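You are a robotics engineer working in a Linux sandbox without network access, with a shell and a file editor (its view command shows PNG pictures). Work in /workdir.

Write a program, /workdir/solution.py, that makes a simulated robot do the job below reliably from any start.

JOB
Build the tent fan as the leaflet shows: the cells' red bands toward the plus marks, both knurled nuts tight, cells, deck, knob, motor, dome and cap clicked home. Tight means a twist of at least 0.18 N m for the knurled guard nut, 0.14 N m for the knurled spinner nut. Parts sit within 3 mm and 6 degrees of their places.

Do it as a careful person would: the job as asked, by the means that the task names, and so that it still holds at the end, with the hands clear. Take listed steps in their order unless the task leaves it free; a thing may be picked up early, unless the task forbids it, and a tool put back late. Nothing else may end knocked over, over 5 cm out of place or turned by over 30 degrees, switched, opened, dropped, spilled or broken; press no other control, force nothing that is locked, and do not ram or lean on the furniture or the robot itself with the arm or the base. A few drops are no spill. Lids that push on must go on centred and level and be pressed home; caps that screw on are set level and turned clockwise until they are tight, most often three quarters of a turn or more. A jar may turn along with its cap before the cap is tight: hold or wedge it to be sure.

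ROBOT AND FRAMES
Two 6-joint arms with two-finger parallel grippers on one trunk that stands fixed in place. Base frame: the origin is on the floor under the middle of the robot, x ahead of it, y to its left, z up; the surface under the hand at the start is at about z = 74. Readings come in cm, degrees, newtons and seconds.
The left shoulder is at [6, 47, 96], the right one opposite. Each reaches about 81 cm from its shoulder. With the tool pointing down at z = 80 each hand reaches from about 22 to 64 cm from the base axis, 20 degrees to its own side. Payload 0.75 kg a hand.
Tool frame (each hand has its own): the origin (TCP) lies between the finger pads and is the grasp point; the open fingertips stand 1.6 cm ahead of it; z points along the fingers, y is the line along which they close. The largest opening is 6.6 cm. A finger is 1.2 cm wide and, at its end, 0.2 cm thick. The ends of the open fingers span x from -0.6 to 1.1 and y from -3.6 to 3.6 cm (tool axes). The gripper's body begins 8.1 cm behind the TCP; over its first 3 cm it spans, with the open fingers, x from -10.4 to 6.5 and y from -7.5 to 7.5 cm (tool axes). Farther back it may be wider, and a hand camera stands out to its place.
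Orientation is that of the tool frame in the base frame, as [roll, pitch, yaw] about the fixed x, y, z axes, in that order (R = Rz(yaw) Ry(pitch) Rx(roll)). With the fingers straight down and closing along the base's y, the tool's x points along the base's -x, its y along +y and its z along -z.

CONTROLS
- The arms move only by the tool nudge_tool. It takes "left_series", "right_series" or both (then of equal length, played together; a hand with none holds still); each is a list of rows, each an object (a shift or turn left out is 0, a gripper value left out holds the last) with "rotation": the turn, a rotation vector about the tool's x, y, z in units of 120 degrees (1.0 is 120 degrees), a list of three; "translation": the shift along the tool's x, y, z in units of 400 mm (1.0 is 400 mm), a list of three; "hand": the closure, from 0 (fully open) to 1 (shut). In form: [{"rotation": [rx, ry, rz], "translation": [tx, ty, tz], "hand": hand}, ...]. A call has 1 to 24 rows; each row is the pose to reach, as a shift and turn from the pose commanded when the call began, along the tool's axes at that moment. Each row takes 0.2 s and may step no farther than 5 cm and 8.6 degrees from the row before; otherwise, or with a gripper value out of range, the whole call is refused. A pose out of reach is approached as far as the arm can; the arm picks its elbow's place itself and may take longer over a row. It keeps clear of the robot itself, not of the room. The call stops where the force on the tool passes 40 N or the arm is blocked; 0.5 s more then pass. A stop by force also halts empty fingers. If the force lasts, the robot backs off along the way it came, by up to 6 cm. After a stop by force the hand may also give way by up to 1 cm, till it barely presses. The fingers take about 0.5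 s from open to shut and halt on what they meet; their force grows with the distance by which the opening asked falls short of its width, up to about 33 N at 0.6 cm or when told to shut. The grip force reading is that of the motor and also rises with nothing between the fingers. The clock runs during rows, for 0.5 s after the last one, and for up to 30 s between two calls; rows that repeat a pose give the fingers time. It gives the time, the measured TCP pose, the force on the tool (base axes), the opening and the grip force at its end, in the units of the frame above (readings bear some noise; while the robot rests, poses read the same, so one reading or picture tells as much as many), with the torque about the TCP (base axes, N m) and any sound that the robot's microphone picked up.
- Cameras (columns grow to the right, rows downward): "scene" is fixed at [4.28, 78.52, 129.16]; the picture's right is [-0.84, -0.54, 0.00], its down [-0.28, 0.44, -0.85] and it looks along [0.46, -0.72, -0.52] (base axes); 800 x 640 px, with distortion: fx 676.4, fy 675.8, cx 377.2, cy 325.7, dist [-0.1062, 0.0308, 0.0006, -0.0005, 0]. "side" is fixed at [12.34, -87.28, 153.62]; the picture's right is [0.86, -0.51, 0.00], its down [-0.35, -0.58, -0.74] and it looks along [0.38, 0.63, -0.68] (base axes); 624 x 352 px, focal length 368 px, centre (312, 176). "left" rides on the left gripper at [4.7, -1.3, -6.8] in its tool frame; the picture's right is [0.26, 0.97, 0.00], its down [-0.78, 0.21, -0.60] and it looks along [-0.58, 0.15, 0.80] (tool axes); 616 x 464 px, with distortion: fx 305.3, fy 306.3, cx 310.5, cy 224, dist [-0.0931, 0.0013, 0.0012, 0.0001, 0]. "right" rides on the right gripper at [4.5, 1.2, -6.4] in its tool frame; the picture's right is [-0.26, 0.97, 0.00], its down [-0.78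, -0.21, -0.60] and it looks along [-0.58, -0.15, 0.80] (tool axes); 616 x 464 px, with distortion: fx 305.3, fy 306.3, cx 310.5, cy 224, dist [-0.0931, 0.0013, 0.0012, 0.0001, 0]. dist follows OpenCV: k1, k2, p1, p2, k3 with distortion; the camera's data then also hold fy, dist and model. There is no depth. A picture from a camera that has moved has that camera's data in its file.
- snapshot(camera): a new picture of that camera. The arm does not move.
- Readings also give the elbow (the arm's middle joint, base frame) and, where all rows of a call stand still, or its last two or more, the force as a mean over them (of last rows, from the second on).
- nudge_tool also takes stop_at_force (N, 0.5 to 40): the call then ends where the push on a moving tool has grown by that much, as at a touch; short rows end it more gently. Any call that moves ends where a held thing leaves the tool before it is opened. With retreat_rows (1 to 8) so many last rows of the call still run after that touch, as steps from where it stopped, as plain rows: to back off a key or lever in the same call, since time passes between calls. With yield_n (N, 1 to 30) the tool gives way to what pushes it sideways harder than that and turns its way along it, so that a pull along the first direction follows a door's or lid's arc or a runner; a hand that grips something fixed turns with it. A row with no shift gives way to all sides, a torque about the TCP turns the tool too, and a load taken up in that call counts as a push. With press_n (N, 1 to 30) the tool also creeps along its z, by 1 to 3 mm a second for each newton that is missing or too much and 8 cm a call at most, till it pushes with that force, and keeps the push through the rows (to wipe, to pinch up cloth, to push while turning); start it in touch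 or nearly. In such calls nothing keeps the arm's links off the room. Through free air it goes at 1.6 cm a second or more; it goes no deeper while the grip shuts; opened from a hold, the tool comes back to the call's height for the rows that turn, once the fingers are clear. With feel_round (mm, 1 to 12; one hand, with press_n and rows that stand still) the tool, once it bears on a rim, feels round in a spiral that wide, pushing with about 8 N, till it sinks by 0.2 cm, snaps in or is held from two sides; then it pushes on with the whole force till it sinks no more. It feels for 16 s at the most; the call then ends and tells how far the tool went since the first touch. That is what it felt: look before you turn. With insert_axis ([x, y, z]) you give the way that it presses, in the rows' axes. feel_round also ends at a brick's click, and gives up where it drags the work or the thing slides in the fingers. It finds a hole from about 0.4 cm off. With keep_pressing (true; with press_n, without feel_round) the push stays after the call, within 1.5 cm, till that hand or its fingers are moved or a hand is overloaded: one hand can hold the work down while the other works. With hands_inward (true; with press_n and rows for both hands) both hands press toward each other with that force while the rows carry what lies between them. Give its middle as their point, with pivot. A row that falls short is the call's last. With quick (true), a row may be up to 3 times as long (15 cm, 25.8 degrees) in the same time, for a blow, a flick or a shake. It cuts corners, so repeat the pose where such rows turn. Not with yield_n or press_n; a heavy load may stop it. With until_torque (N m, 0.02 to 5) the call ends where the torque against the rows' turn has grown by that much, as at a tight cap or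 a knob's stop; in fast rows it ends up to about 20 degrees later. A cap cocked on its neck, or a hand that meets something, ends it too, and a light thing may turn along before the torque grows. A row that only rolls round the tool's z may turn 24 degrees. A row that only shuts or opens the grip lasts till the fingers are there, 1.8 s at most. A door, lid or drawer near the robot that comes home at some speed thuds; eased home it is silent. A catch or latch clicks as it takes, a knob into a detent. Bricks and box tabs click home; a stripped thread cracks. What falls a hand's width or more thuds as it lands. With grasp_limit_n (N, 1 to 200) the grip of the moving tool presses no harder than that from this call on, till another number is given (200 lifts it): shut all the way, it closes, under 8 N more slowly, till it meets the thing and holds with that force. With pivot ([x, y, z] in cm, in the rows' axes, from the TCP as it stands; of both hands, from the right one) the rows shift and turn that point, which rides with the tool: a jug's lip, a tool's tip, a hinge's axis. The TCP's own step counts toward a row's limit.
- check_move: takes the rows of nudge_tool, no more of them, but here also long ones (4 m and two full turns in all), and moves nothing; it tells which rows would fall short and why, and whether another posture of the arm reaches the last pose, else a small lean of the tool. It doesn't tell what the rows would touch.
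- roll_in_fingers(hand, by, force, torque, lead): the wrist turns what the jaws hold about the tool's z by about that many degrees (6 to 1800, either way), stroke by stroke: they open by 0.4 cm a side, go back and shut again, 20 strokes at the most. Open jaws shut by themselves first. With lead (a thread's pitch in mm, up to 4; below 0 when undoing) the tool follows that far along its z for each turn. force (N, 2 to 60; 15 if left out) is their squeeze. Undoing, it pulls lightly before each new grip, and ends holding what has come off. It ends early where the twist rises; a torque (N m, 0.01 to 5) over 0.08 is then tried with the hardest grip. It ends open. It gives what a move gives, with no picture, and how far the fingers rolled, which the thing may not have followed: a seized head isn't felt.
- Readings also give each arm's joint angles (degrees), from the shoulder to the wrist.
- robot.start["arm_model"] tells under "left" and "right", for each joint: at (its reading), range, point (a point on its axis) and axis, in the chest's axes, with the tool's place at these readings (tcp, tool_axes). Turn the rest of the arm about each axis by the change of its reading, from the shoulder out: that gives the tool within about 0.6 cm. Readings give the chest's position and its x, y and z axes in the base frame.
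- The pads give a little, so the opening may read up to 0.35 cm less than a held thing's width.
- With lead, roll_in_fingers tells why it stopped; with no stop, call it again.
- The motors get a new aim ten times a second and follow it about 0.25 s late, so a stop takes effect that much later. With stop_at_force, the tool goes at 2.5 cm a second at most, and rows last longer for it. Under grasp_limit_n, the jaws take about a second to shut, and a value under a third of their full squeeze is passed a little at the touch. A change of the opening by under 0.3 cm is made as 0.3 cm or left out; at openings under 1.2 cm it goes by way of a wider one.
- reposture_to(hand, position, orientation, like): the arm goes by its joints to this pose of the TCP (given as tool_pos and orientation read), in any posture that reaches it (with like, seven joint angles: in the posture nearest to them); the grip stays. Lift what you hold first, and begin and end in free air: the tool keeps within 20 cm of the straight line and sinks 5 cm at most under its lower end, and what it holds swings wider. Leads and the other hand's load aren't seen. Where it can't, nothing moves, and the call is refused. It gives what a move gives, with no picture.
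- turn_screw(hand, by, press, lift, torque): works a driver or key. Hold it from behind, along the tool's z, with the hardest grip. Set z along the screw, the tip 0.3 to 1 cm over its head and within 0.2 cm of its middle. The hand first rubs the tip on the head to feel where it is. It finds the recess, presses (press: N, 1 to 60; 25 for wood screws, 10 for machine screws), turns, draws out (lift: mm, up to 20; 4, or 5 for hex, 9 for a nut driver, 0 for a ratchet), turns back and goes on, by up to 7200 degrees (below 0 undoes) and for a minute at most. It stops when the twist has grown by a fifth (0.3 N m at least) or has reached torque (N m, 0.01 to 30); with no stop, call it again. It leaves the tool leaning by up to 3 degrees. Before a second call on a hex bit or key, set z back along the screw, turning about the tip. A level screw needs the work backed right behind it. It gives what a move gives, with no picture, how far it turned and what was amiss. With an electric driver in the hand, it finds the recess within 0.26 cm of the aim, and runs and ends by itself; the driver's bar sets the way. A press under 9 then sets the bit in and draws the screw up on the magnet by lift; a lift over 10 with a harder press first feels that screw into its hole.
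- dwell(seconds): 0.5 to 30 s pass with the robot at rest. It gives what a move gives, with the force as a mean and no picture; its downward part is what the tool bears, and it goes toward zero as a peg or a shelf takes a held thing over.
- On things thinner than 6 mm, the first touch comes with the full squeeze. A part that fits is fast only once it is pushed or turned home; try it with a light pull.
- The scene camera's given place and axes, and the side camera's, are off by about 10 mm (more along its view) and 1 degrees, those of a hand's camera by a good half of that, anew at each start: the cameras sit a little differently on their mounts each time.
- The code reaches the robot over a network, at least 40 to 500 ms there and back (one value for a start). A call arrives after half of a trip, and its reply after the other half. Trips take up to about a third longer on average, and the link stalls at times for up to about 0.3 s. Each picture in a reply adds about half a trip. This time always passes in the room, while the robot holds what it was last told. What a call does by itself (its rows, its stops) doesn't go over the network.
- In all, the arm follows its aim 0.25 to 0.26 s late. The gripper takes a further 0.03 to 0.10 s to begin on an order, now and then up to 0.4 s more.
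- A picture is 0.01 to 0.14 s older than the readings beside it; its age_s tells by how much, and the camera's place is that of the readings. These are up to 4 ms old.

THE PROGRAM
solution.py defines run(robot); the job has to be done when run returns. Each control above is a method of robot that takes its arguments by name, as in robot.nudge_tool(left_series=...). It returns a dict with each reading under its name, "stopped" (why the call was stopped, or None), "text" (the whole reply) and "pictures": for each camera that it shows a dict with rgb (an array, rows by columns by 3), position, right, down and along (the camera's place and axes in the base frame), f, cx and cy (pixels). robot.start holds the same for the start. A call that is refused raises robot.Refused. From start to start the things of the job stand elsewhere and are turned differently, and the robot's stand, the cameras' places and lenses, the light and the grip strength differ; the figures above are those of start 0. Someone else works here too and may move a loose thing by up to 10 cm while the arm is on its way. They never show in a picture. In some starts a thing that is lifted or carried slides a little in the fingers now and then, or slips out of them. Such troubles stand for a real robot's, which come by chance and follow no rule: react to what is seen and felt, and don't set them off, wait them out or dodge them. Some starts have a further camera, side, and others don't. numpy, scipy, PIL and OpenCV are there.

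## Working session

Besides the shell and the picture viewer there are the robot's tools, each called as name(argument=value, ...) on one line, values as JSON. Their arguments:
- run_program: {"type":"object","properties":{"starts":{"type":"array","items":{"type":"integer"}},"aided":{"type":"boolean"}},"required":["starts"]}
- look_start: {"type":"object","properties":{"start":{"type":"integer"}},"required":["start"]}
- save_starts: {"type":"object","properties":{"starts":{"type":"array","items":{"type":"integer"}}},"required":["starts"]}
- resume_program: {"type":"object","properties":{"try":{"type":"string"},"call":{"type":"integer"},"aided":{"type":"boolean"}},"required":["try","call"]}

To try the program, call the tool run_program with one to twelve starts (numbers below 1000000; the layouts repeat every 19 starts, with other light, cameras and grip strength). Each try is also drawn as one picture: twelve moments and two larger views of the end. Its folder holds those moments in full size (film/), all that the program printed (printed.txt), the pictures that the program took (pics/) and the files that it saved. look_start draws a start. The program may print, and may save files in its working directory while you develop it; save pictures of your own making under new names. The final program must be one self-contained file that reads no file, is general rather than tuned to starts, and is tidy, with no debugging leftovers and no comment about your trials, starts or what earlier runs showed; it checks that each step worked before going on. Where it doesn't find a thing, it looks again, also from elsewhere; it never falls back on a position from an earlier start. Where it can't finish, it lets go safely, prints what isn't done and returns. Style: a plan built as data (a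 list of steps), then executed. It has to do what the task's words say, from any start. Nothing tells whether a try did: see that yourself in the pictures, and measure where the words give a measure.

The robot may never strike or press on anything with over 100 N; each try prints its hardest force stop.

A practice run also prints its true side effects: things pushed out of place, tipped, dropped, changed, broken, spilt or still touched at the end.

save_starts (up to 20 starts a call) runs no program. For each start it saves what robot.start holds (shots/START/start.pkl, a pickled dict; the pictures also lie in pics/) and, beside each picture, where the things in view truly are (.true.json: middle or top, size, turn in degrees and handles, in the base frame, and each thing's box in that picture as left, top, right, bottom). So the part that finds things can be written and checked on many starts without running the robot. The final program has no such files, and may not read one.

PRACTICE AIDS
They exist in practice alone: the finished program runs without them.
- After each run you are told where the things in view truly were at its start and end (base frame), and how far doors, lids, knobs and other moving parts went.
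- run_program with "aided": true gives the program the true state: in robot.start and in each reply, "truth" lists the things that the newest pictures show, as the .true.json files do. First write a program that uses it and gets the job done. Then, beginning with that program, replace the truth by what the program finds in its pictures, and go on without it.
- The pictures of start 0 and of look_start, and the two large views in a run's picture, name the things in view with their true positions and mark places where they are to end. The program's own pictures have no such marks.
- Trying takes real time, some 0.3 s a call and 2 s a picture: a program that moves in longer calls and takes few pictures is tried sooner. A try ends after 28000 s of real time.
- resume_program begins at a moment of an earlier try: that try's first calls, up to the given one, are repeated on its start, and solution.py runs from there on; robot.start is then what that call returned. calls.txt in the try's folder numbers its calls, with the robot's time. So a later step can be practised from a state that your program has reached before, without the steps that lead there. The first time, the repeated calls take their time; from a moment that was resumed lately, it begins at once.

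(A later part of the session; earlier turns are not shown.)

```bash
cd /workdir && cat tmp/x1.py; cat tmp/sv.py tmp/lay.py tmp/ov.py; cat tmp/x1b.py tmp/x2.py
```

```text
class Scene:
    def __init__(s,robot):
        s.belief=Belief(); s.hands={h:Hand(robot,s.belief,h) for h in SIDE}; s.parts=[]
        for t in THINGS:
            n=NAMES[t['name']]; p=s.belief.add(Part(n),np.zeros((6,6))); s.belief.reset(p,truepose(n,t),None,spread_of((0.1,0.1,0.02),(0.05,0.05,1))); p.known=True; s.parts.append(p)
    def look(s,h):
        v=View(h,s.parts); overlay(v,h.robot.n); s.seen=str(h.robot.n)+" "+' '.join(f"{getattr(b,'kind','fin')[:3]}{f.share:.2f}" for b,f in v.fits.items() if f.count and (b is h.load or b is h.fingers or b.fitted or b.kind=='base' or f.share<0.6)); return v
    def points(s,*skip): return np.concatenate([carry(p.world(),p.shape.cloud) for p in s.parts if p.known and p not in skip])
    def part(s,k,i=0): return [p for p in s.parts if p.kind==k][i]
def viewq(hand,target,dist):
    best=None; M=hand.mount; line=M[:3,:3]@unit((0,-0.2,1)); az=yaw_of(target-shoulder(hand.side))
    for out in (-15,0,15,25,35):
        for side in (-24,-12,0,12,24):
            for roll in range(-165,166,15):
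                R=about_z(az)@about_y(-out)@spin(X*math.radians(side))@about_z(roll)@DOWN
                q=hand.joints_for(pose(target-R@(line*dist+M[:3,3]),R))
                if not reachable(q,5): continue
                c=max(angle(R@line,-Z),8)+0.05*np.abs(q-hand.q).sum()
                if best is None or c<best[0]: best=(c,q)
    return best[1]
def report(hand,goal,tag):
    print('  ',tag,'err',(hand.local[:3,3]-goal[:3,3]),'q',hand.q-hand.joints_for(goal),'F',hand.force,'w',hand.width)
def home(S,h): travel(h,inverse(h.side,pose((30,-47*SIDE[h.side],98),DOWN)),S.points())
def pick(S,h,p,tool):
    g=inv(p.world())@tool; h.open_to(open_width(p))
    travel(h,h.joints_for(tool@pose(-6*Z)),S.points())
    for back,see in ((2.5,1),(1,1),(0.3,0),(0,0)):
        if see: S.look(h)
        goal=p.world()@g@pose(-back*Z); h.go(goal)
    S.look(h); h.shut(GRIPS[p.kind].force); print('  width',h.width)
    S.belief.attach(p,h); S.belief.loosen(p,SLID); h.load=p; S.look(h)
    h.go(shifted(h.local,3*Z)); S.look(h); print('  inhand',deg6(pose_step(g@p.local)),S.seen)
    return g
def put(S,h,p,frame):
    travel(h,h.joints_for(shifted(frame,3*Z)@inv(p.local)),S.points(p))
    for up,see in ((1.2,1),(0.4,1),(0.0,0),(-0.1,0)):
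        if see: S.look(h)
        goal=shifted(frame,up*Z)@inv(p.local); h.go(goal)
    S.look(h); h.open_to(open_width(p)); S.belief.attach(p,None); S.belief.loosen(p,SLID); h.load=None
    h.go(h.local@pose(-5*Z)); S.look(h); print('placed',deg6(pose_step(inv(frame)@p.local)))
def best_grasp(S,h,p,pitches,rolls=(0,)):
    pts=S.points(p)
    tool,c=cheapest([(t,c+posture_cost(h,t)) for t,c in grasps_of(p,pitches,rolls)],lambda t:room_cost(t,open_width(p),pts))
    print('grasp',p.kind,round(c,1),None if tool is None else h.joints_for(tool)); return tool
def extra(h): return [l for l in h.reply['text'].split('\n') if not l.startswith(('left_','right_','chest','t:','left joints','right joints','stops so'))]
def seat_variant(S,h,p,seat,yaws,inhand):
    b=S.part('base'); pts=S.points(p); opts=[]
    for y in yaws:
        t=b.world()@seat@turn(Z,y)@inv(inhand); opts.append((seat@turn(Z,y),angle(t[:3,2],-Z)/3+posture_cost(h,t)))
    v,c=cheapest(opts,lambda v:room_cost(b.world()@v@inv(inhand),GRIPS[p.kind].width+0.4,pts))
    return v,c
def off(S,p,v):
    f=inv(S.part('base').world())@p.world(); return np.concatenate([f[:3,3]-v[:3,3],np.degrees(spin_vector(f[:3,:3]@v[:3,:3].T))])
def bring(S,h,p,v,ups):
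    b=S.part('base'); G=lambda up: shifted(b.world()@v,up*Z)@inv(p.local)
    travel(h,h.joints_for(G(ups[0][0])),S.points(p))
    for up,see in ups[1:]:
        if see: S.look(h); print('    seen off',off(S,p,v),S.seen)
        h.go(G(up)); print('   at',up,'off',off(S,p,v),'F',h.force)
    return G
def sink(S,h,p,v,G,ups,forces):
    for up in ups:
        h.push(G(up)); print('   sink',up,'off',off(S,p,v),'F',h.force,extra(h))
    for f in forces:
        h.push(G(off(S,p,v)[2]-0.1),f); print('   push',f,'off',off(S,p,v),'F',h.force,extra(h))
        if extra(h): break
def leave(S,h,p,v,w=None):
    h.push(h.local); S.look(h); print('  before release',off(S,p,v))
    h.open_to(w or GRIPS[p.kind].width+0.5); S.belief.attach(p,S.part('base')); S.belief.loosen(p,SLID); h.load=None; p.fitted=True
    h.go(h.local@pose(-4*Z)); S.look(h); h.go(h.local@pose(-3*Z)); S.look(h); print('  left at',off(S,p,v),S.seen)
def move(S,h,p,frames,pitches=range(-40,41,10)):
    pts=S.points(p); W=open_width(p); pick_={}
    def extra_(t):
        c=room_cost(t,W,pts)
        if c==math.inf: return c
        g=inv(p.world())@t; f,c2=cheapest([(f,posture_cost(h,f@g)) for f in frames],lambda f:room_cost(f@g,W,pts)); pick_[id(t)]=f; return c+c2
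    t,c=cheapest([(t,c+posture_cost(h,t)) for t,c in grasps_of(p,pitches)],extra_); print('move',p.kind,c,h.joints_for(t))
    pick(S,h,p,t); put(S,h,p,pick_[id(t)])
def spots(x,y): return [pose((x,y,74),yaw=a) for a in range(0,360,15)]
def stand_up(S,h,p,places):
    pts=S.points(p); W=open_width(p); pick_={}
    def eased(f,g):
        d=(f@g)[:3,2]; over=min(max(angle(d,-Z)-47,0),12)
        if not over: return f,0
        side=unit(d*(1,1,0)); edge=f[:3,3]+1.3*side
        return pose(edge)@turn(np.cross(Z,side),over)@pose(-edge)@f,over/4
    def extra_(t):
        g=inv(p.world())@t
        if angle(g[:3,2],-Z)>66: return math.inf
        c=room_cost(t,W,pts)
        if c==math.inf: return c
        f,c2=cheapest([(f,c+posture_cost(h,f@g)) for f,c in (eased(f,g) for f in places)],lambda f:room_cost(f@g,W,pts)); pick_[id(t)]=f; return c+c2
    t,c=cheapest([(t,c+posture_cost(h,t)) for t,c in grasps_of(p,(-50,-45,-40,-35,35,40,45,50),(-15,0,15))],extra_); print('stand',c,h.joints_for(t),angle(t[:3,2],-Z),pick_[id(t)])
    return t,pick_[id(t)]
def nominal(S,p,v): S.belief.reset(p,v,S.part('base'),spread_of(0.02,(0.2,0.2,1))); p.fitted=True
def snapyaw(S,p,z,period=None):
    y=yaw_of((inv(S.part('base').world())@p.world())[:3,0]); return pose((0,0,z),yaw=y if not period else period*round(y/period))
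def roll(h,deg,**k):
    n=int(abs(deg)/k.pop('per',20))+1
    r=h.call('nudge_tool',**{h.side+'_series':[dict(rotation=[0,0,deg*(i+1)/n/120],translation=[0,0,0],hand=h.closure) for i in range(n)]},**k)
    h.aim=h.aim+SIDE[h.side]*deg*np.eye(6)[5]
    if r['stopped']: h.aim=h.q-h.lag
    return r
def survey_stack(S,h,kinds):
    v=View(h,[q for q in S.parts if q.kind in('base','deck','knob')]); v.parts=S.parts; overlay(v,h.robot.n); out=[]; back=inv(h.camera.world()); B=inv(S.part('base').world())
    for k in kinds:
        p=S.part(k); f=max((v.fit(p,back@p.world()@turn(Z,a),spread_of(0.15,(1.5,1.5,2))) for a in (range(0,18,3) if k=='bowl' else [0])),key=lambda f:f.share)
        w=B@h.camera.world()@f.frame; out.append(f"{k} {w[:3,3]} t{angle(w[:3,2],Z):.1f} y{yaw_of(w[:3,0]):.0f} s{f.share:.2f}")
        if k in('nut','spinner') and f.share>0.55: p.local=inv(p.parent.world())@h.camera.world()@f.frame
    print('   ',h.robot.n,*out,'base',S.part('base').world()[:2,3],'%.1f'%yaw_of(S.part('base').world()[:3,0]),'tips %.2f'%(carry(h.local,TIPS)[2]-74))
def tell(h): print(h.robot.n,'q6 %.1f'%h.q[5],'F',h.force,'T',h.reply[h.side+'_ft_torque'],'w',h.width,h.reply['stopped'],extra(h))
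def centre_on(S,h,z):
    goal=pose(carry(S.part('base').world(),(0,0,z+1.55)),DOWN,yaw_of(-h.local[:3,0]))
    h.go(shifted(goal,2*Z)); h.go(shifted(goal,1.0*Z)); S.look(h); goal=pose(carry(S.part('base').world(),(0,0,z+1.55)),DOWN,yaw_of(-h.local[:3,0]))
    for up in (0.65,0.3,0): h.creep(shifted(goal,up*Z),1.55*Z)
    print('      off',deg6(pose_step(inv(goal)@h.local))); return goal
def ferry(S,L,R,p,at):
    home(S,L); travel(R,viewq(R,p.world()[:3,3],26),S.points()); S.belief.loosen(p,NUDGED); S.look(R); print(S.seen)
    move(S,R,p,spots(*at)); home(S,R); travel(L,viewq(L,p.world()[:3,3],26),S.points()); S.belief.loosen(p,NUDGED); S.look(L); print(S.seen)
def bring2(S,h,p,v,ups):
    b=S.part('base'); G=lambda up: shifted(b.world()@v,up*Z)@inv(p.local)
    travel(h,h.joints_for(G(ups[0][0])),S.points(p))
    for i,(up,see) in enumerate(ups[1:]):
        if see: S.look(h); print('    seen off',off(S,p,v),S.seen)
        h.go(G(up)) if i<2 else h.creep(G(up),p.local[:3,3]); print('   at',up,'off',off(S,p,v),'F',h.force)
    return G
def relax(h): h.lag=DROOP.copy(); h.command([h.q-h.lag]*2)
def twist(h,deg,x,per,**k):
    n=int(math.ceil(abs(deg)/per)); T=forward(h.side,h.aim)
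    return h.command([inverse(h.side,T@pose((x,0,0))@turn(Z,deg*(i+1)/n)@pose((-x,0,0))) for i in range(n)],**k)
def centre_at(S,h,z,x):
    G=lambda: pose(carry(S.part('base').world(),(0,0,z)),DOWN,yaw_of(-h.local[:3,0]))@pose((-x,0,-1.55))
    h.go(shifted(G(),2*Z)); h.go(shifted(G(),1.0*Z)); S.look(h); goal=G(); print(S.seen)
    for up in (0.65,0.3,0): h.creep(shifted(goal,up*Z),1.55*Z)
    print('      off',deg6(pose_step(inv(goal)@h.local))); return goal
from dev import *
from lay import things
use(globals(),'abcdefghijk'); exec(open('tmp/devkit.py').read())
KINDS=['base']+['cell']*4+'board deck knob motor sleeve bowl nut propeller spinner dome cap'.split()
class Fake:
    def __init__(s,n): s.start=pickle.load(open(f'shots/{n}/start.pkl','rb'))
    def snapshot(s,camera): return dict(pictures={camera:s.next})
def one(s):
    R=Fake(s); B=Belief(); H={h:Hand(R,B,h) for h in SIDE}; parts=[B.add(Part(k),np.zeros((6,6))) for k in KINDS]; V=[]; t0=time.time()
    for e in pickle.load(open(f'runs/007_start{s}/log.pkl','rb')):
        if e[0]=='snap' and e[2]=='survey':
            p=dict(e[3]); p['rgb']=cv2.imdecode(p['rgb'],1); R.next=p; h=H[e[1]]; h.width=e[4][e[1]+'_gripper_width']
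            v=View(h,parts); v.search(set(KINDS)); V.append(v)
    T=Table([v.ground() for v in V]); TH=[(NAMES[t['name']],truepose(NAMES[t['name']],t)) for t in things(s)]; out=[]
    for k,t in TH:
        c=[p for p in parts if p.kind==k and p.known]
        d,a=min((p.misplaced(t) for p in c),default=(99,0))
        if d>0.8 or a>(15 if k=='motor' else 4): out.append(f'{k} {d:.1f} {a:.0f}')
    print(s,'%.0f s'%(time.time()-t0),sum(p.known for p in parts),out,flush=True)
    im=cv2.resize(cv2.cvtColor((T.inset>0)*np.uint8(120)+np.minimum(T.inset*8,130).astype(np.uint8),8),None,fx=3,fy=3,interpolation=0)
    for pts,c in [(T.wall[T.wall[:,2]<74.5],(0,0,255))]+[(carry(p.world(),p.shape.cloud),(0,120,0)) for p in parts if p.known]:
        for x,y,z in pts: im[int((y+90.5)*3),int((x+.5)*3)]=c
    return im[30:-30,30:][::-1]
if __name__=='__main__':
    from multiprocessing import Pool
    mont(Pool(2).map(one,range(10)),5,300,'tmp/m.png')
from dev import *
import math
SH={'tent fan base':'base','red-banded cell':'cell','speed board':'board','motor deck':'deck','fan motor':'motor','speed knob':'knob','lamp sleeve':'sleeve','rear guard bowl':'bowl','knurled guard nut':'nut','propeller':'prop','knurled spinner nut':'spin','domed guard':'dome','hub cap':'cap'}
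def things(s):
    T={}
    for f in glob.glob(f'/workdir/shots/{s}/pics/*.true.json'):
        for t in json.load(open(f))['things']: T[t['name'],tuple(t['centre'])]=t
    return sorted(T.values(),key=lambda t:list(SH).index(t['name']) if t['name'] in SH else 99)
if __name__=='__main__':
  ims=[]
  for s in range(19):
    im=np.full((420,220,3),255,np.uint8); P=lambda x,y:(int((x-10)*3),int((70-y)*3))
    for y in (47,-47):
        for r,c in ((60,(0,160,0)),(70,(0,0,200))): cv2.circle(im,P(6,y),r*3,c,1)
    row=[]
    for t in things(s):
        x,y,z=t['centre']; n=SH.get(t['name'],t['name']); dl,dr=math.hypot(x-6,y-47),math.hypot(x-6,y+47)
        if min(dl,dr)>58: row.append(f"{n}:{min(dl,dr):.0f}{'L' if dl<dr else 'R'}")
        sz=t['size'] if n!='motor' else (8.3,3.3)
        if n in('base','cell','board','deck','motor'): cv2.polylines(im,[cv2.boxPoints((P(x,y),(sz[0]*3,sz[1]*3),-t['yaw'])).astype(int)],True,(0,0,0))
        else: cv2.circle(im,P(x,y),int(sz[0]*1.5),(0,0,0))
        cv2.putText(im,n[:3] if n!='cell' else '',(P(x,y)[0]-9,P(x,y)[1]+3),0,0.33,(200,0,0))
    cv2.putText(im,str(s),(2,14),0,0.5,(0,0,0)); ims.append(im)
    print(s,len(things(s)),' '.join(row))
  mont(ims,7,260,'tmp/m.png')
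# usage: ov.py run n1 n2 ... [-c x0 y0 x1 y1] [-w width] [-n cols]
import sys,glob,cv2,numpy as np
a=sys.argv[1:]; box=None; W=600; C=3
if '-c' in a: i=a.index('-c'); box=list(map(int,a[i+1:i+5])); a=a[:i]+a[i+5:]
if '-w' in a: i=a.index('-w'); W=int(a[i+1]); a=a[:i]+a[i+2:]
if '-n' in a: i=a.index('-n'); C=int(a[i+1]); a=a[:i]+a[i+2:]
d=glob.glob(f'/workdir/runs/{int(a[0]):03d}_*')[0] if a[0].isdigit() else a[0]; ims=[]
for n in a[1:]:
    im=cv2.imread(f'{d}/ov_{int(n):04d}.jpg')
    if box: im=im[box[1]:box[3],box[0]:box[2]].copy(); cv2.putText(im,n,(5,25),0,0.9,(0,255,255),2)
    ims.append(cv2.resize(im,(W,W*im.shape[0]//im.shape[1]),interpolation=cv2.INTER_AREA))
C=min(C,len(ims)); ims+=[0*ims[0]]*(-len(ims)%C)
cv2.imwrite('/workdir/tmp/m.png',np.vstack([np.hstack(ims[i:i+C]) for i in range(0,len(ims),C)]))
def truth(robot,h):
    r=robot.snapshot(camera='scene'); T={NAMES.get(t['name']):t for t in r['truth']}
    return ' '.join(f"{k[:3]} {T[k]['centre'][2]}" for k in ('base','deck','knob','bowl','spinner','nut','dome','cap') if k in T)
def run(robot):
    robot=Counted(robot,1054); S=loads(base64.b64decode(STATE),robot); L,R=S.hands['left'],S.hands['right']
    L.read(robot.start); L.lag=DROOP-np.array([0,-1,-1,0,1,0])*play('left',L.q); L.aim=L.q-L.lag
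    L.open_to(5.4); goal=centre_at(S,L,13.35+0.72,0.3); L.shut(200); tell(L); print(truth(robot,L)); g=L.local.copy()
    for f in (2,4,6,8,10,12,15):
        L.push(g,-f); print(f,L.local[:3,3]-g[:3,3],L.force,truth(robot,L))
        if L.local[2,3]-g[2,3]>0.25: break
    print(L.reply['text'])
def run(robot):
    robot=Counted(robot,N0); B=Belief(); L=Hand(robot,B,'left'); q0=np.array([10,25,100,0,55,0.]); E=np.eye(6)
    for name,wig,rep in (('plain',0,1),('rep',0,4),('wig1',1,1),('wig4',4,1)):
        L.follow([q0-3]); L.follow([q0],1.0); a=L.aim.copy(); s=L.q.copy(); out=[]
        for k in range(1,11):
            aim=a+0.15*k*E[4]; L.command([aim+wig*E[5]]*bool(wig)+[aim]*rep); out.append(L.q-s)
        print(name); print(np.array(out).T[[1,2,4]])
```

```bash
cd /workdir && tail -40 tmp/x.py; ls runs | tail -20; cat runs/036_start12/printed.txt | tail -30; sed -n 1,5p runs/036_start12/calls.txt; ls shots; cat shots/0/pics/*scene*.true.json | head -c 1500
```

```text
        p=S.part(k); f=max((v.fit(p,back@p.world()@turn(Z,a),spread_of(0.15,(1.5,1.5,2))) for a in (range(0,18,3) if k=='bowl' else [0])),key=lambda f:f.share)
        w=B@h.camera.world()@f.frame; out.append(f"{k} {w[:3,3]} t{angle(w[:3,2],Z):.1f} y{yaw_of(w[:3,0]):.0f} s{f.share:.2f}")
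        if k in('nut','spinner') and f.share>0.55: p.local=inv(p.parent.world())@h.camera.world()@f.frame
    print('   ',h.robot.n,*out,'base',S.part('base').world()[:2,3],'%.1f'%yaw_of(S.part('base').world()[:3,0]),'tips %.2f'%(carry(h.local,TIPS)[2]-74))
def tell(h): print(h.robot.n,'q6 %.1f'%h.q[5],'F',h.force,'T',h.reply[h.side+'_ft_torque'],'w',h.width,h.reply['stopped'],extra(h))
def centre_on(S,h,z):
    goal=pose(carry(S.part('base').world(),(0,0,z+1.55)),DOWN,yaw_of(-h.local[:3,0]))
    h.go(shifted(goal,2*Z)); h.go(shifted(goal,1.0*Z)); S.look(h); goal=pose(carry(S.part('base').world(),(0,0,z+1.55)),DOWN,yaw_of(-h.local[:3,0]))
    for up in (0.65,0.3,0): h.creep(shifted(goal,up*Z),1.55*Z)
    print('      off',deg6(pose_step(inv(goal)@h.local))); return goal
def ferry(S,L,R,p,at):
    home(S,L); travel(R,viewq(R,p.world()[:3,3],26),S.points()); S.belief.loosen(p,NUDGED); S.look(R); print(S.seen)
    move(S,R,p,spots(*at)); home(S,R); travel(L,viewq(L,p.world()[:3,3],26),S.points()); S.belief.loosen(p,NUDGED); S.look(L); print(S.seen)
def bring2(S,h,p,v,ups):
    b=S.part('base'); G=lambda up: shifted(b.world()@v,up*Z)@inv(p.local)
    travel(h,h.joints_for(G(ups[0][0])),S.points(p))
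    for i,(up,see) in enumerate(ups[1:]):
        if see: S.look(h); print('    seen off',off(S,p,v),S.seen)
        h.go(G(up)) if i<2 else h.creep(G(up),p.local[:3,3]); print('   at',up,'off',off(S,p,v),'F',h.force)
    return G
def relax(h): h.lag=DROOP.copy(); h.command([h.q-h.lag]*2)
def twist(h,deg,x,per,**k):
    n=int(math.ceil(abs(deg)/per)); T=forward(h.side,h.aim)
    return h.command([inverse(h.side,T@pose((x,0,0))@turn(Z,deg*(i+1)/n)@pose((-x,0,0))) for i in range(n)],**k)
def centre_at(S,h,z,x):
    G=lambda: pose(carry(S.part('base').world(),(0,0,z)),DOWN,yaw_of(-h.local[:3,0]))@pose((-x,0,-1.55))
    h.go(shifted(G(),2*Z)); h.go(shifted(G(),1.0*Z)); S.look(h); goal=G(); print(S.seen)
    for up in (0.65,0.3,0): h.creep(shifted(goal,up*Z),1.55*Z)
    print('      off',deg6(pose_step(inv(goal)@h.local))); return goal
def truth(robot,h):
    r=robot.snapshot(camera='scene'); T={NAMES.get(t['name']):t for t in r['truth']}
    return ' '.join(f"{k[:3]} {T[k]['centre'][2]}" for k in ('base','deck','knob','bowl','spinner','nut','dome','cap') if k in T)
def run(robot):
    robot=Counted(robot,1054); S=loads(base64.b64decode(STATE),robot); L,R=S.hands['left'],S.hands['right']
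    L.read(robot.start); L.lag=DROOP-np.array([0,-1,-1,0,1,0])*play('left',L.q); L.aim=L.q-L.lag
    L.open_to(5.4); goal=centre_at(S,L,13.35+0.72,0.3); L.shut(200); tell(L); print(truth(robot,L)); g=L.local.copy()
    for f in (2,4,6,8,10,12,15):
        L.push(g,-f); print(f,L.local[:3,3]-g[:3,3],L.force,truth(robot,L))
        if L.local[2,3]-g[2,3]>0.25: break
    print(L.reply['text'])
017_start12
018_start12
019_start12
020_start12
021_start12
022_start12
023_start12
024_start12
025_start12
026_start12
027_start12
028_start12
029_start12
030_start12
031_start12
032_start12
033_start12
034_start12
035_start12
036_start12
      off [-0.03 -0.05 -0.02  0.17  0.64 -0.34]
1062 q6 -9.0 F [ 0.5 -1.1  2.7] T [0.05, 0.13, 0.02] w 4.02 None []
bas 75.5 dec 77.5 kno 78.2 bow 82.3 spi 85.5 nut 81.3 dom 85.8 cap 88.0
2 [ 0.03  0.03 -0.01] [ 1.1 -0.8  3.7] bas 75.5 dec 77.5 kno 78.2 bow 82.3 spi 85.5 nut 81.3 dom 85.8 cap 88.0
4 [ 0.03  0.03 -0.01] [-1.6 -0.5  2.3] bas 75.5 dec 77.5 kno 78.2 bow 82.3 spi 85.5 nut 81.3 dom 85.8 cap 88.0
6 [ 0.04  0.03 -0.01] [ 1.1 -0.1  2.4] bas 75.5 dec 77.5 kno 78.2 bow 82.3 spi 85.5 nut 81.3 dom 85.8 cap 88.0
8 [ 0.04  0.03 -0.01] [-2.2 -0.1 -0.1] bas 75.5 dec 77.5 kno 78.2 bow 82.3 spi 85.5 nut 81.3 dom 85.8 cap 88.0
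10 [ 0.04  0.04 -0.01] [-1.3 -0.8 -0.1] bas 75.5 dec 77.5 kno 78.2 bow 82.3 spi 85.5 nut 81.3 dom 85.8 cap 88.0
12 [ 0.05  0.02 -0.  ] [-3.8 -0.1 -5. ] bas 75.5 dec 77.5 kno 78.2 bow 82.3 spi 85.5 nut 81.3 dom 85.8 cap 88.0
15 [0.07 0.03 0.03] [-2.3  0.9 -5.9] bas 75.5 dec 77.5 kno 78.2 bow 82.3 spi 85.5 nut 81.3 dom 85.8 cap 88.0
t: 1234.3
left_tool_pos: [46.04, 39.18, 89.69]
left_orientation: [-178.3, -0.3, 161.4]
left_ft_force: [-2.3, 0.9, -5.9]
left_ft_torque: [-0.08, 0.08, 0.04]
left_gripper_width: 4.02
left_grasp_force: 33.3
left_joint angles: [10.3, 16.4, 0.0, 100.2, 1.8, 64.0, -9.2]
left_elbow: [20.01, 44.49, 123.11]
right_tool_pos: [29.72, -46.97, 97.66]
right_orientation: [178.8, 0.0, -180.0]
right_ft_force: [3.8, 0.4, 0.9]
right_ft_torque: [-0.05, -0.16, 0.03]
right_gripper_width: 5.34
right_grasp_force: 0.0
right_joint angles: [-1.0, -20.7, 0.0, 127.2, 1.3, 73.6, -1.4]
right_elbow: [1.0, -46.91, 126.19]
left joints allow a turn about the tool's z of: [160.0, -180.0]
chest position: [0.01, -0.01, 95.99]
chest axes: [[1.0, 0.0, 0.0], [0.0, 1.0, 0.0], [0.0, 0.0, 1.0]]
1 3.3 s nudge_tool
2 4.9 s nudge_tool
3 5.0 s snapshot
4 7.0 s nudge_tool
5 7.1 s snapshot
0
1
10
11
12
13
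14
15
16
17
18
2
3
4
5
6
7
8
9
{"time_s": 0.0, "things": [{"name": "tent fan base", "centre": [48.9, -5.3, 75.5], "size": [13.0, 13.0, 3.0], "yaw": 173.0, "tilt": 0, "foot_top_z": [74.0, 77.0], "box": [372, 277, 483, 346]}, {"name": "speed board", "centre": [31.8, -26.1, 75.6], "size": [8.0, 2.6, 3.2], "yaw": 35.0, "tilt": 0, "foot_top_z": [74.0, 77.2], "box": [546, 276, 594, 297]}, {"name": "lamp sleeve", "centre": [32.1, 27.3, 75.4], "size": [5.8, 5.7, 2.9], "yaw": -17.0, "tilt": 0, "foot_top_z": [74.0, 76.9], "box": [393, 440, 444, 493]}, {"name": "rear guard bowl", "centre": [67.5, 27.8, 75.9], "size": [15.1, 15.1, 3.8], "yaw": -94.0, "tilt": 0, "foot_top_z": [74.0, 77.8], "box": [139, 333, 251, 410]}, {"name": "propeller", "centre": [58.6, -38.3, 75.2], "size": [13.1, 12.8, 2.4], "yaw": 93.0, "tilt": 0, "foot_top_z": [74.0, 76.4], "box": [430, 219, 494, 247]}, {"name": "red-banded cell", "centre": [40.0, 46.0, 74.9], "size": [1.8, 6.5, 1.8], "yaw": -164.0, "tilt": 0, "foot_top_z": [74.0, 75.8], "box": [239, 518, 282, 579]}, {"name": "red-banded cell", "centre": [33.2, 14.8, 74.9], "size": [1.8, 6.5, 1.8], "yaw": 26.0, "tilt": 0, "foot_top_z": [74.0, 75.8], "box": [451, 390, 465, 431]}, {"name": "red-banded cell", "centre": [40.2, 8.1, 74.9], "size": [1.8, 6.5, 1.8], "yaw": -46.0, "tilt": 0, "foot_top_z": [74.0, 75.8], "box": [412, 360, 459, 378]}, {"name": "red-banded cell", "centre": [31.8, 4.8, 74.9], "size": [1.8, 6.5, 1.8], "yaw": -137.0, "tilt": 0, "foot_top_z": [74.0, 75.8], "box": [485, 357, 51
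```

View /workdir/start0/pics/000_scene.png

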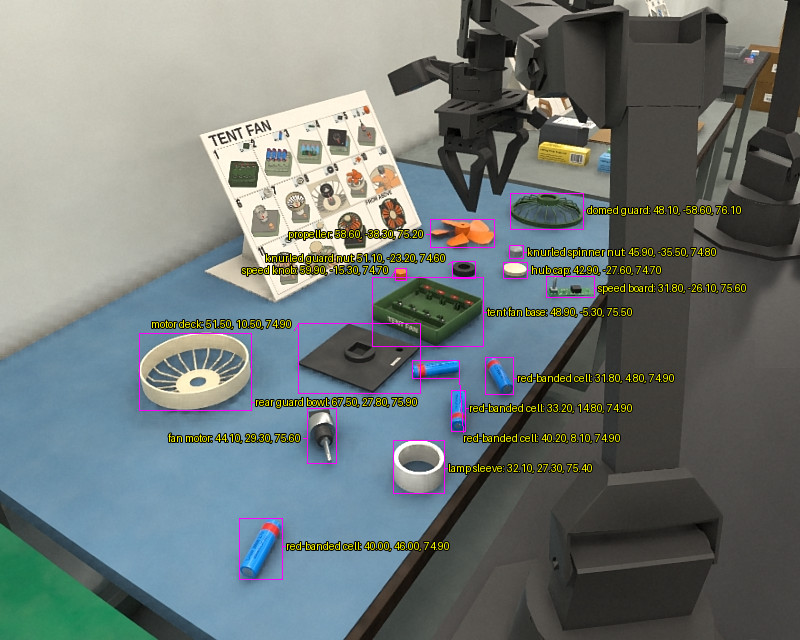

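```bash
cd /workdir && grep -h "width" runs/0[12]*/printed.txt | sort | uniq -c | head -30; for r in 027 028 029 030 031 032; do echo == $r; grep -h " T \[" runs/${r}_*/printed.txt | tail -14 | cut -c1-170; done
```

```text
      1   width 0.0
      1   width 0.21
      1   width 1.29
      2   width 1.74
      1   width 2.07
      1   width 2.1
      1   width 2.43
      1   width 2.49
      2   width 2.88
      1   width 3.15
      3   width 3.18
      2   width 3.99
      1   width 4.02
      1   width 4.44
      1   width 4.5
      1   width 5.7
      2 left_gripper_width: 1.74
      1 left_gripper_width: 3.96
      2 right_gripper_width: 6.6
== 027
653 q6 142.1 F [ 4.1 -1.4 15.4] T [-0.02, 0.1, 0.66] w 3.96 None []
654 q6 137.9 F [ 1.9 -0.6 14.8] T [-0.04, 0.14, 0.71] w 3.96 None []
655 q6 133.6 F [ 2.3 -1.4 12.5] T [0.0, 0.1, 0.85] w 3.96 None []
656 q6 129.2 F [ 2.2 -1.2 12.9] T [0.06, 0.1, 0.93] w 3.99 None []
657 q6 124.0 F [ 2.6 -3.5 12.7] T [0.09, 0.11, 0.9] w 4.02 None []
658 q6 119.0 F [ 3.1 -3.2 12.1] T [0.0, 0.29, 0.82] w 4.05 None []
659 q6 111.2 F [ 3.4 -2.6 12.3] T [-0.17, 0.06, 0.5] w 4.02 None []
660 q6 106.9 F [ 2.4 -4.6 12.5] T [-0.01, 0.06, 0.56] w 3.96 None []
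661 q6 102.8 F [ 1.8 -4.3 10.9] T [0.02, 0.0, 0.61] w 3.96 None []
662 q6 96.7 F [ 1.3 -4.9 12.7] T [0.06, 0.02, 0.51] w 3.87 None []
663 q6 91.3 F [ 3.8 -4.7 13.7] T [0.04, 0.05, 0.46] w 3.87 None []
664 q6 87.5 F [ 0.4 -3.5 15.5] T [-0.11, -0.16, 0.73] w 3.84 None []
665 q6 81.4 F [-3.5 -4.4 15.1] T [-0.18, -0.38, 0.52] w 3.75 None []
666 q6 78.0 F [-3.9 -4.2 13.5] T [-0.17, -0.53, 0.75] w 3.69 None []
== 028
651 q6 147.4 F [-0.8  0.8  5.8] T [-0.03, 0.01, 0.01] w 3.96 stopped in row 6 (left hand): the torque grew by the amount asked; the commanded pose is now the measured one
652 q6 147.4 F [-0.2 -0.3  6.6] T [-0.09, -0.02, 0.02] w 3.96 None []
653 q6 147.5 F [1.2 0.4 0.6] T [-0.01, 0.15, 0.01] w 5.16 None []
== 029
786 q6 146.4 F [1.  0.1 0.5] T [-0.06, 0.01, 0.0] w 3.6 None []
796 q6 -151.9 F [-0.9  0.   0. ] T [0.11, 0.13, 0.04] w 2.55 None ['heard: pop']
801 q6 -147.9 F [ 1.   0.8 -0.9] T [0.04, 0.1, 0.0] w 2.46 None []
806 q6 -148.0 F [ 1.4 -0.1 -1.2] T [0.1, 0.04, -0.01] w 2.43 None []
811 q6 -147.9 F [-0.4  0.3  0.5] T [0.09, 0.11, 0.04] w 2.52 None []
816 q6 -148.3 F [ 0.6 -0.4 -0.1] T [0.08, 0.12, 0.05] w 2.49 None []
821 q6 -147.9 F [-1.9  0.2  0. ] T [0.09, 0.1, 0.06] w 2.43 None []
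826 q6 -147.9 F [ 0.6 -0.6 -1.3] T [0.03, 0.11, 0.0] w 2.52 None []
831 q6 -3.9 F [1.4 0.3 0. ] T [-0.08, -0.06, -0.04] w 0.0 stopped in row 11 (left hand): the held thing left the tool; the commanded pose is now the measured one ['stoppe
== 030
845 q6 151.9 F [ 4.1 -1.2  7.1] T [0.03, 0.27, -0.03] w 2.43 None []
846 q6 85.4 F [ 2.7 -0.9  2.4] T [0.01, 0.05, -0.14] w 2.43 stopped in row 7 (left hand): the torque grew by the amount asked; the commanded pose is now the measured one 
847 q6 85.5 F [ 1.3 -1.8 14.1] T [0.04, 0.17, -0.16] w 2.43 None []
848 q6 84.9 F [ 1.5 -1.3 14.8] T [0.08, 0.15, 0.19] w 2.43 None []
849 q6 81.9 F [ 1.2 -1.  14.5] T [0.08, 0.13, 0.22] w 2.43 None []
850 q6 79.7 F [-2.1 -1.5 14. ] T [0.12, -0.04, 0.31] w 2.43 None []
851 q6 75.2 F [-3.9 -1.8 15.1] T [0.08, -0.04, 0.16] w 2.4 None []
852 q6 72.7 F [-4.  -1.6 13.1] T [0.02, -0.04, 0.21] w 2.34 None []
853 q6 70.0 F [-1.3 -2.2 16.9] T [0.11, 0.38, 0.26] w 2.31 None []
854 q6 67.6 F [-4.6 -3.2 16. ] T [-0.08, 0.0, 0.35] w 2.31 None []
855 q6 64.8 F [-2.6 -2.4 17.8] T [0.14, 0.3, 0.29] w 2.28 None []
856 q6 62.0 F [-7.8 -1.7 15.9] T [-0.03, -0.08, 0.4] w 2.28 None []
857 q6 59.3 F [-5.5 -1.9 18. ] T [0.19, 0.28, 0.47] w 2.25 None []
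858 q6 53.3 F [-0.9 -1.6  2.4] T [-0.03, -0.04, 0.03] w 0.0 stopped in row 1 (left hand): the held thing left the tool; the commanded pose is now the measured one ['stopp
== 031
842 q6 20.6 F [1.2 0.2 4.2] T [-0.03, 0.23, 0.05] w 2.49 None []
843 q6 20.2 F [ 0.9  1.  16.2] T [0.08, 0.08, 0.0] w 2.49 None []
844 q6 20.2 F [ 0.  1. 22.] T [0.03, -0.17, -0.01] w 2.49 None ['heard: snap']
845 q6 20.1 F [ 2.9 -0.5 14.7] T [0.04, 0.11, -0.02] w 2.49 None []
862 q6 19.5 F [ 1.8 -1.1  0.8] T [-0.07, 0.03, 0.05] w 3.54 None []
== 032
870 q6 -23.4 F [ 0.1 -0.7  3.2] T [0.1, 0.15, -0.05] w 3.6 None ['heard: snap']
```

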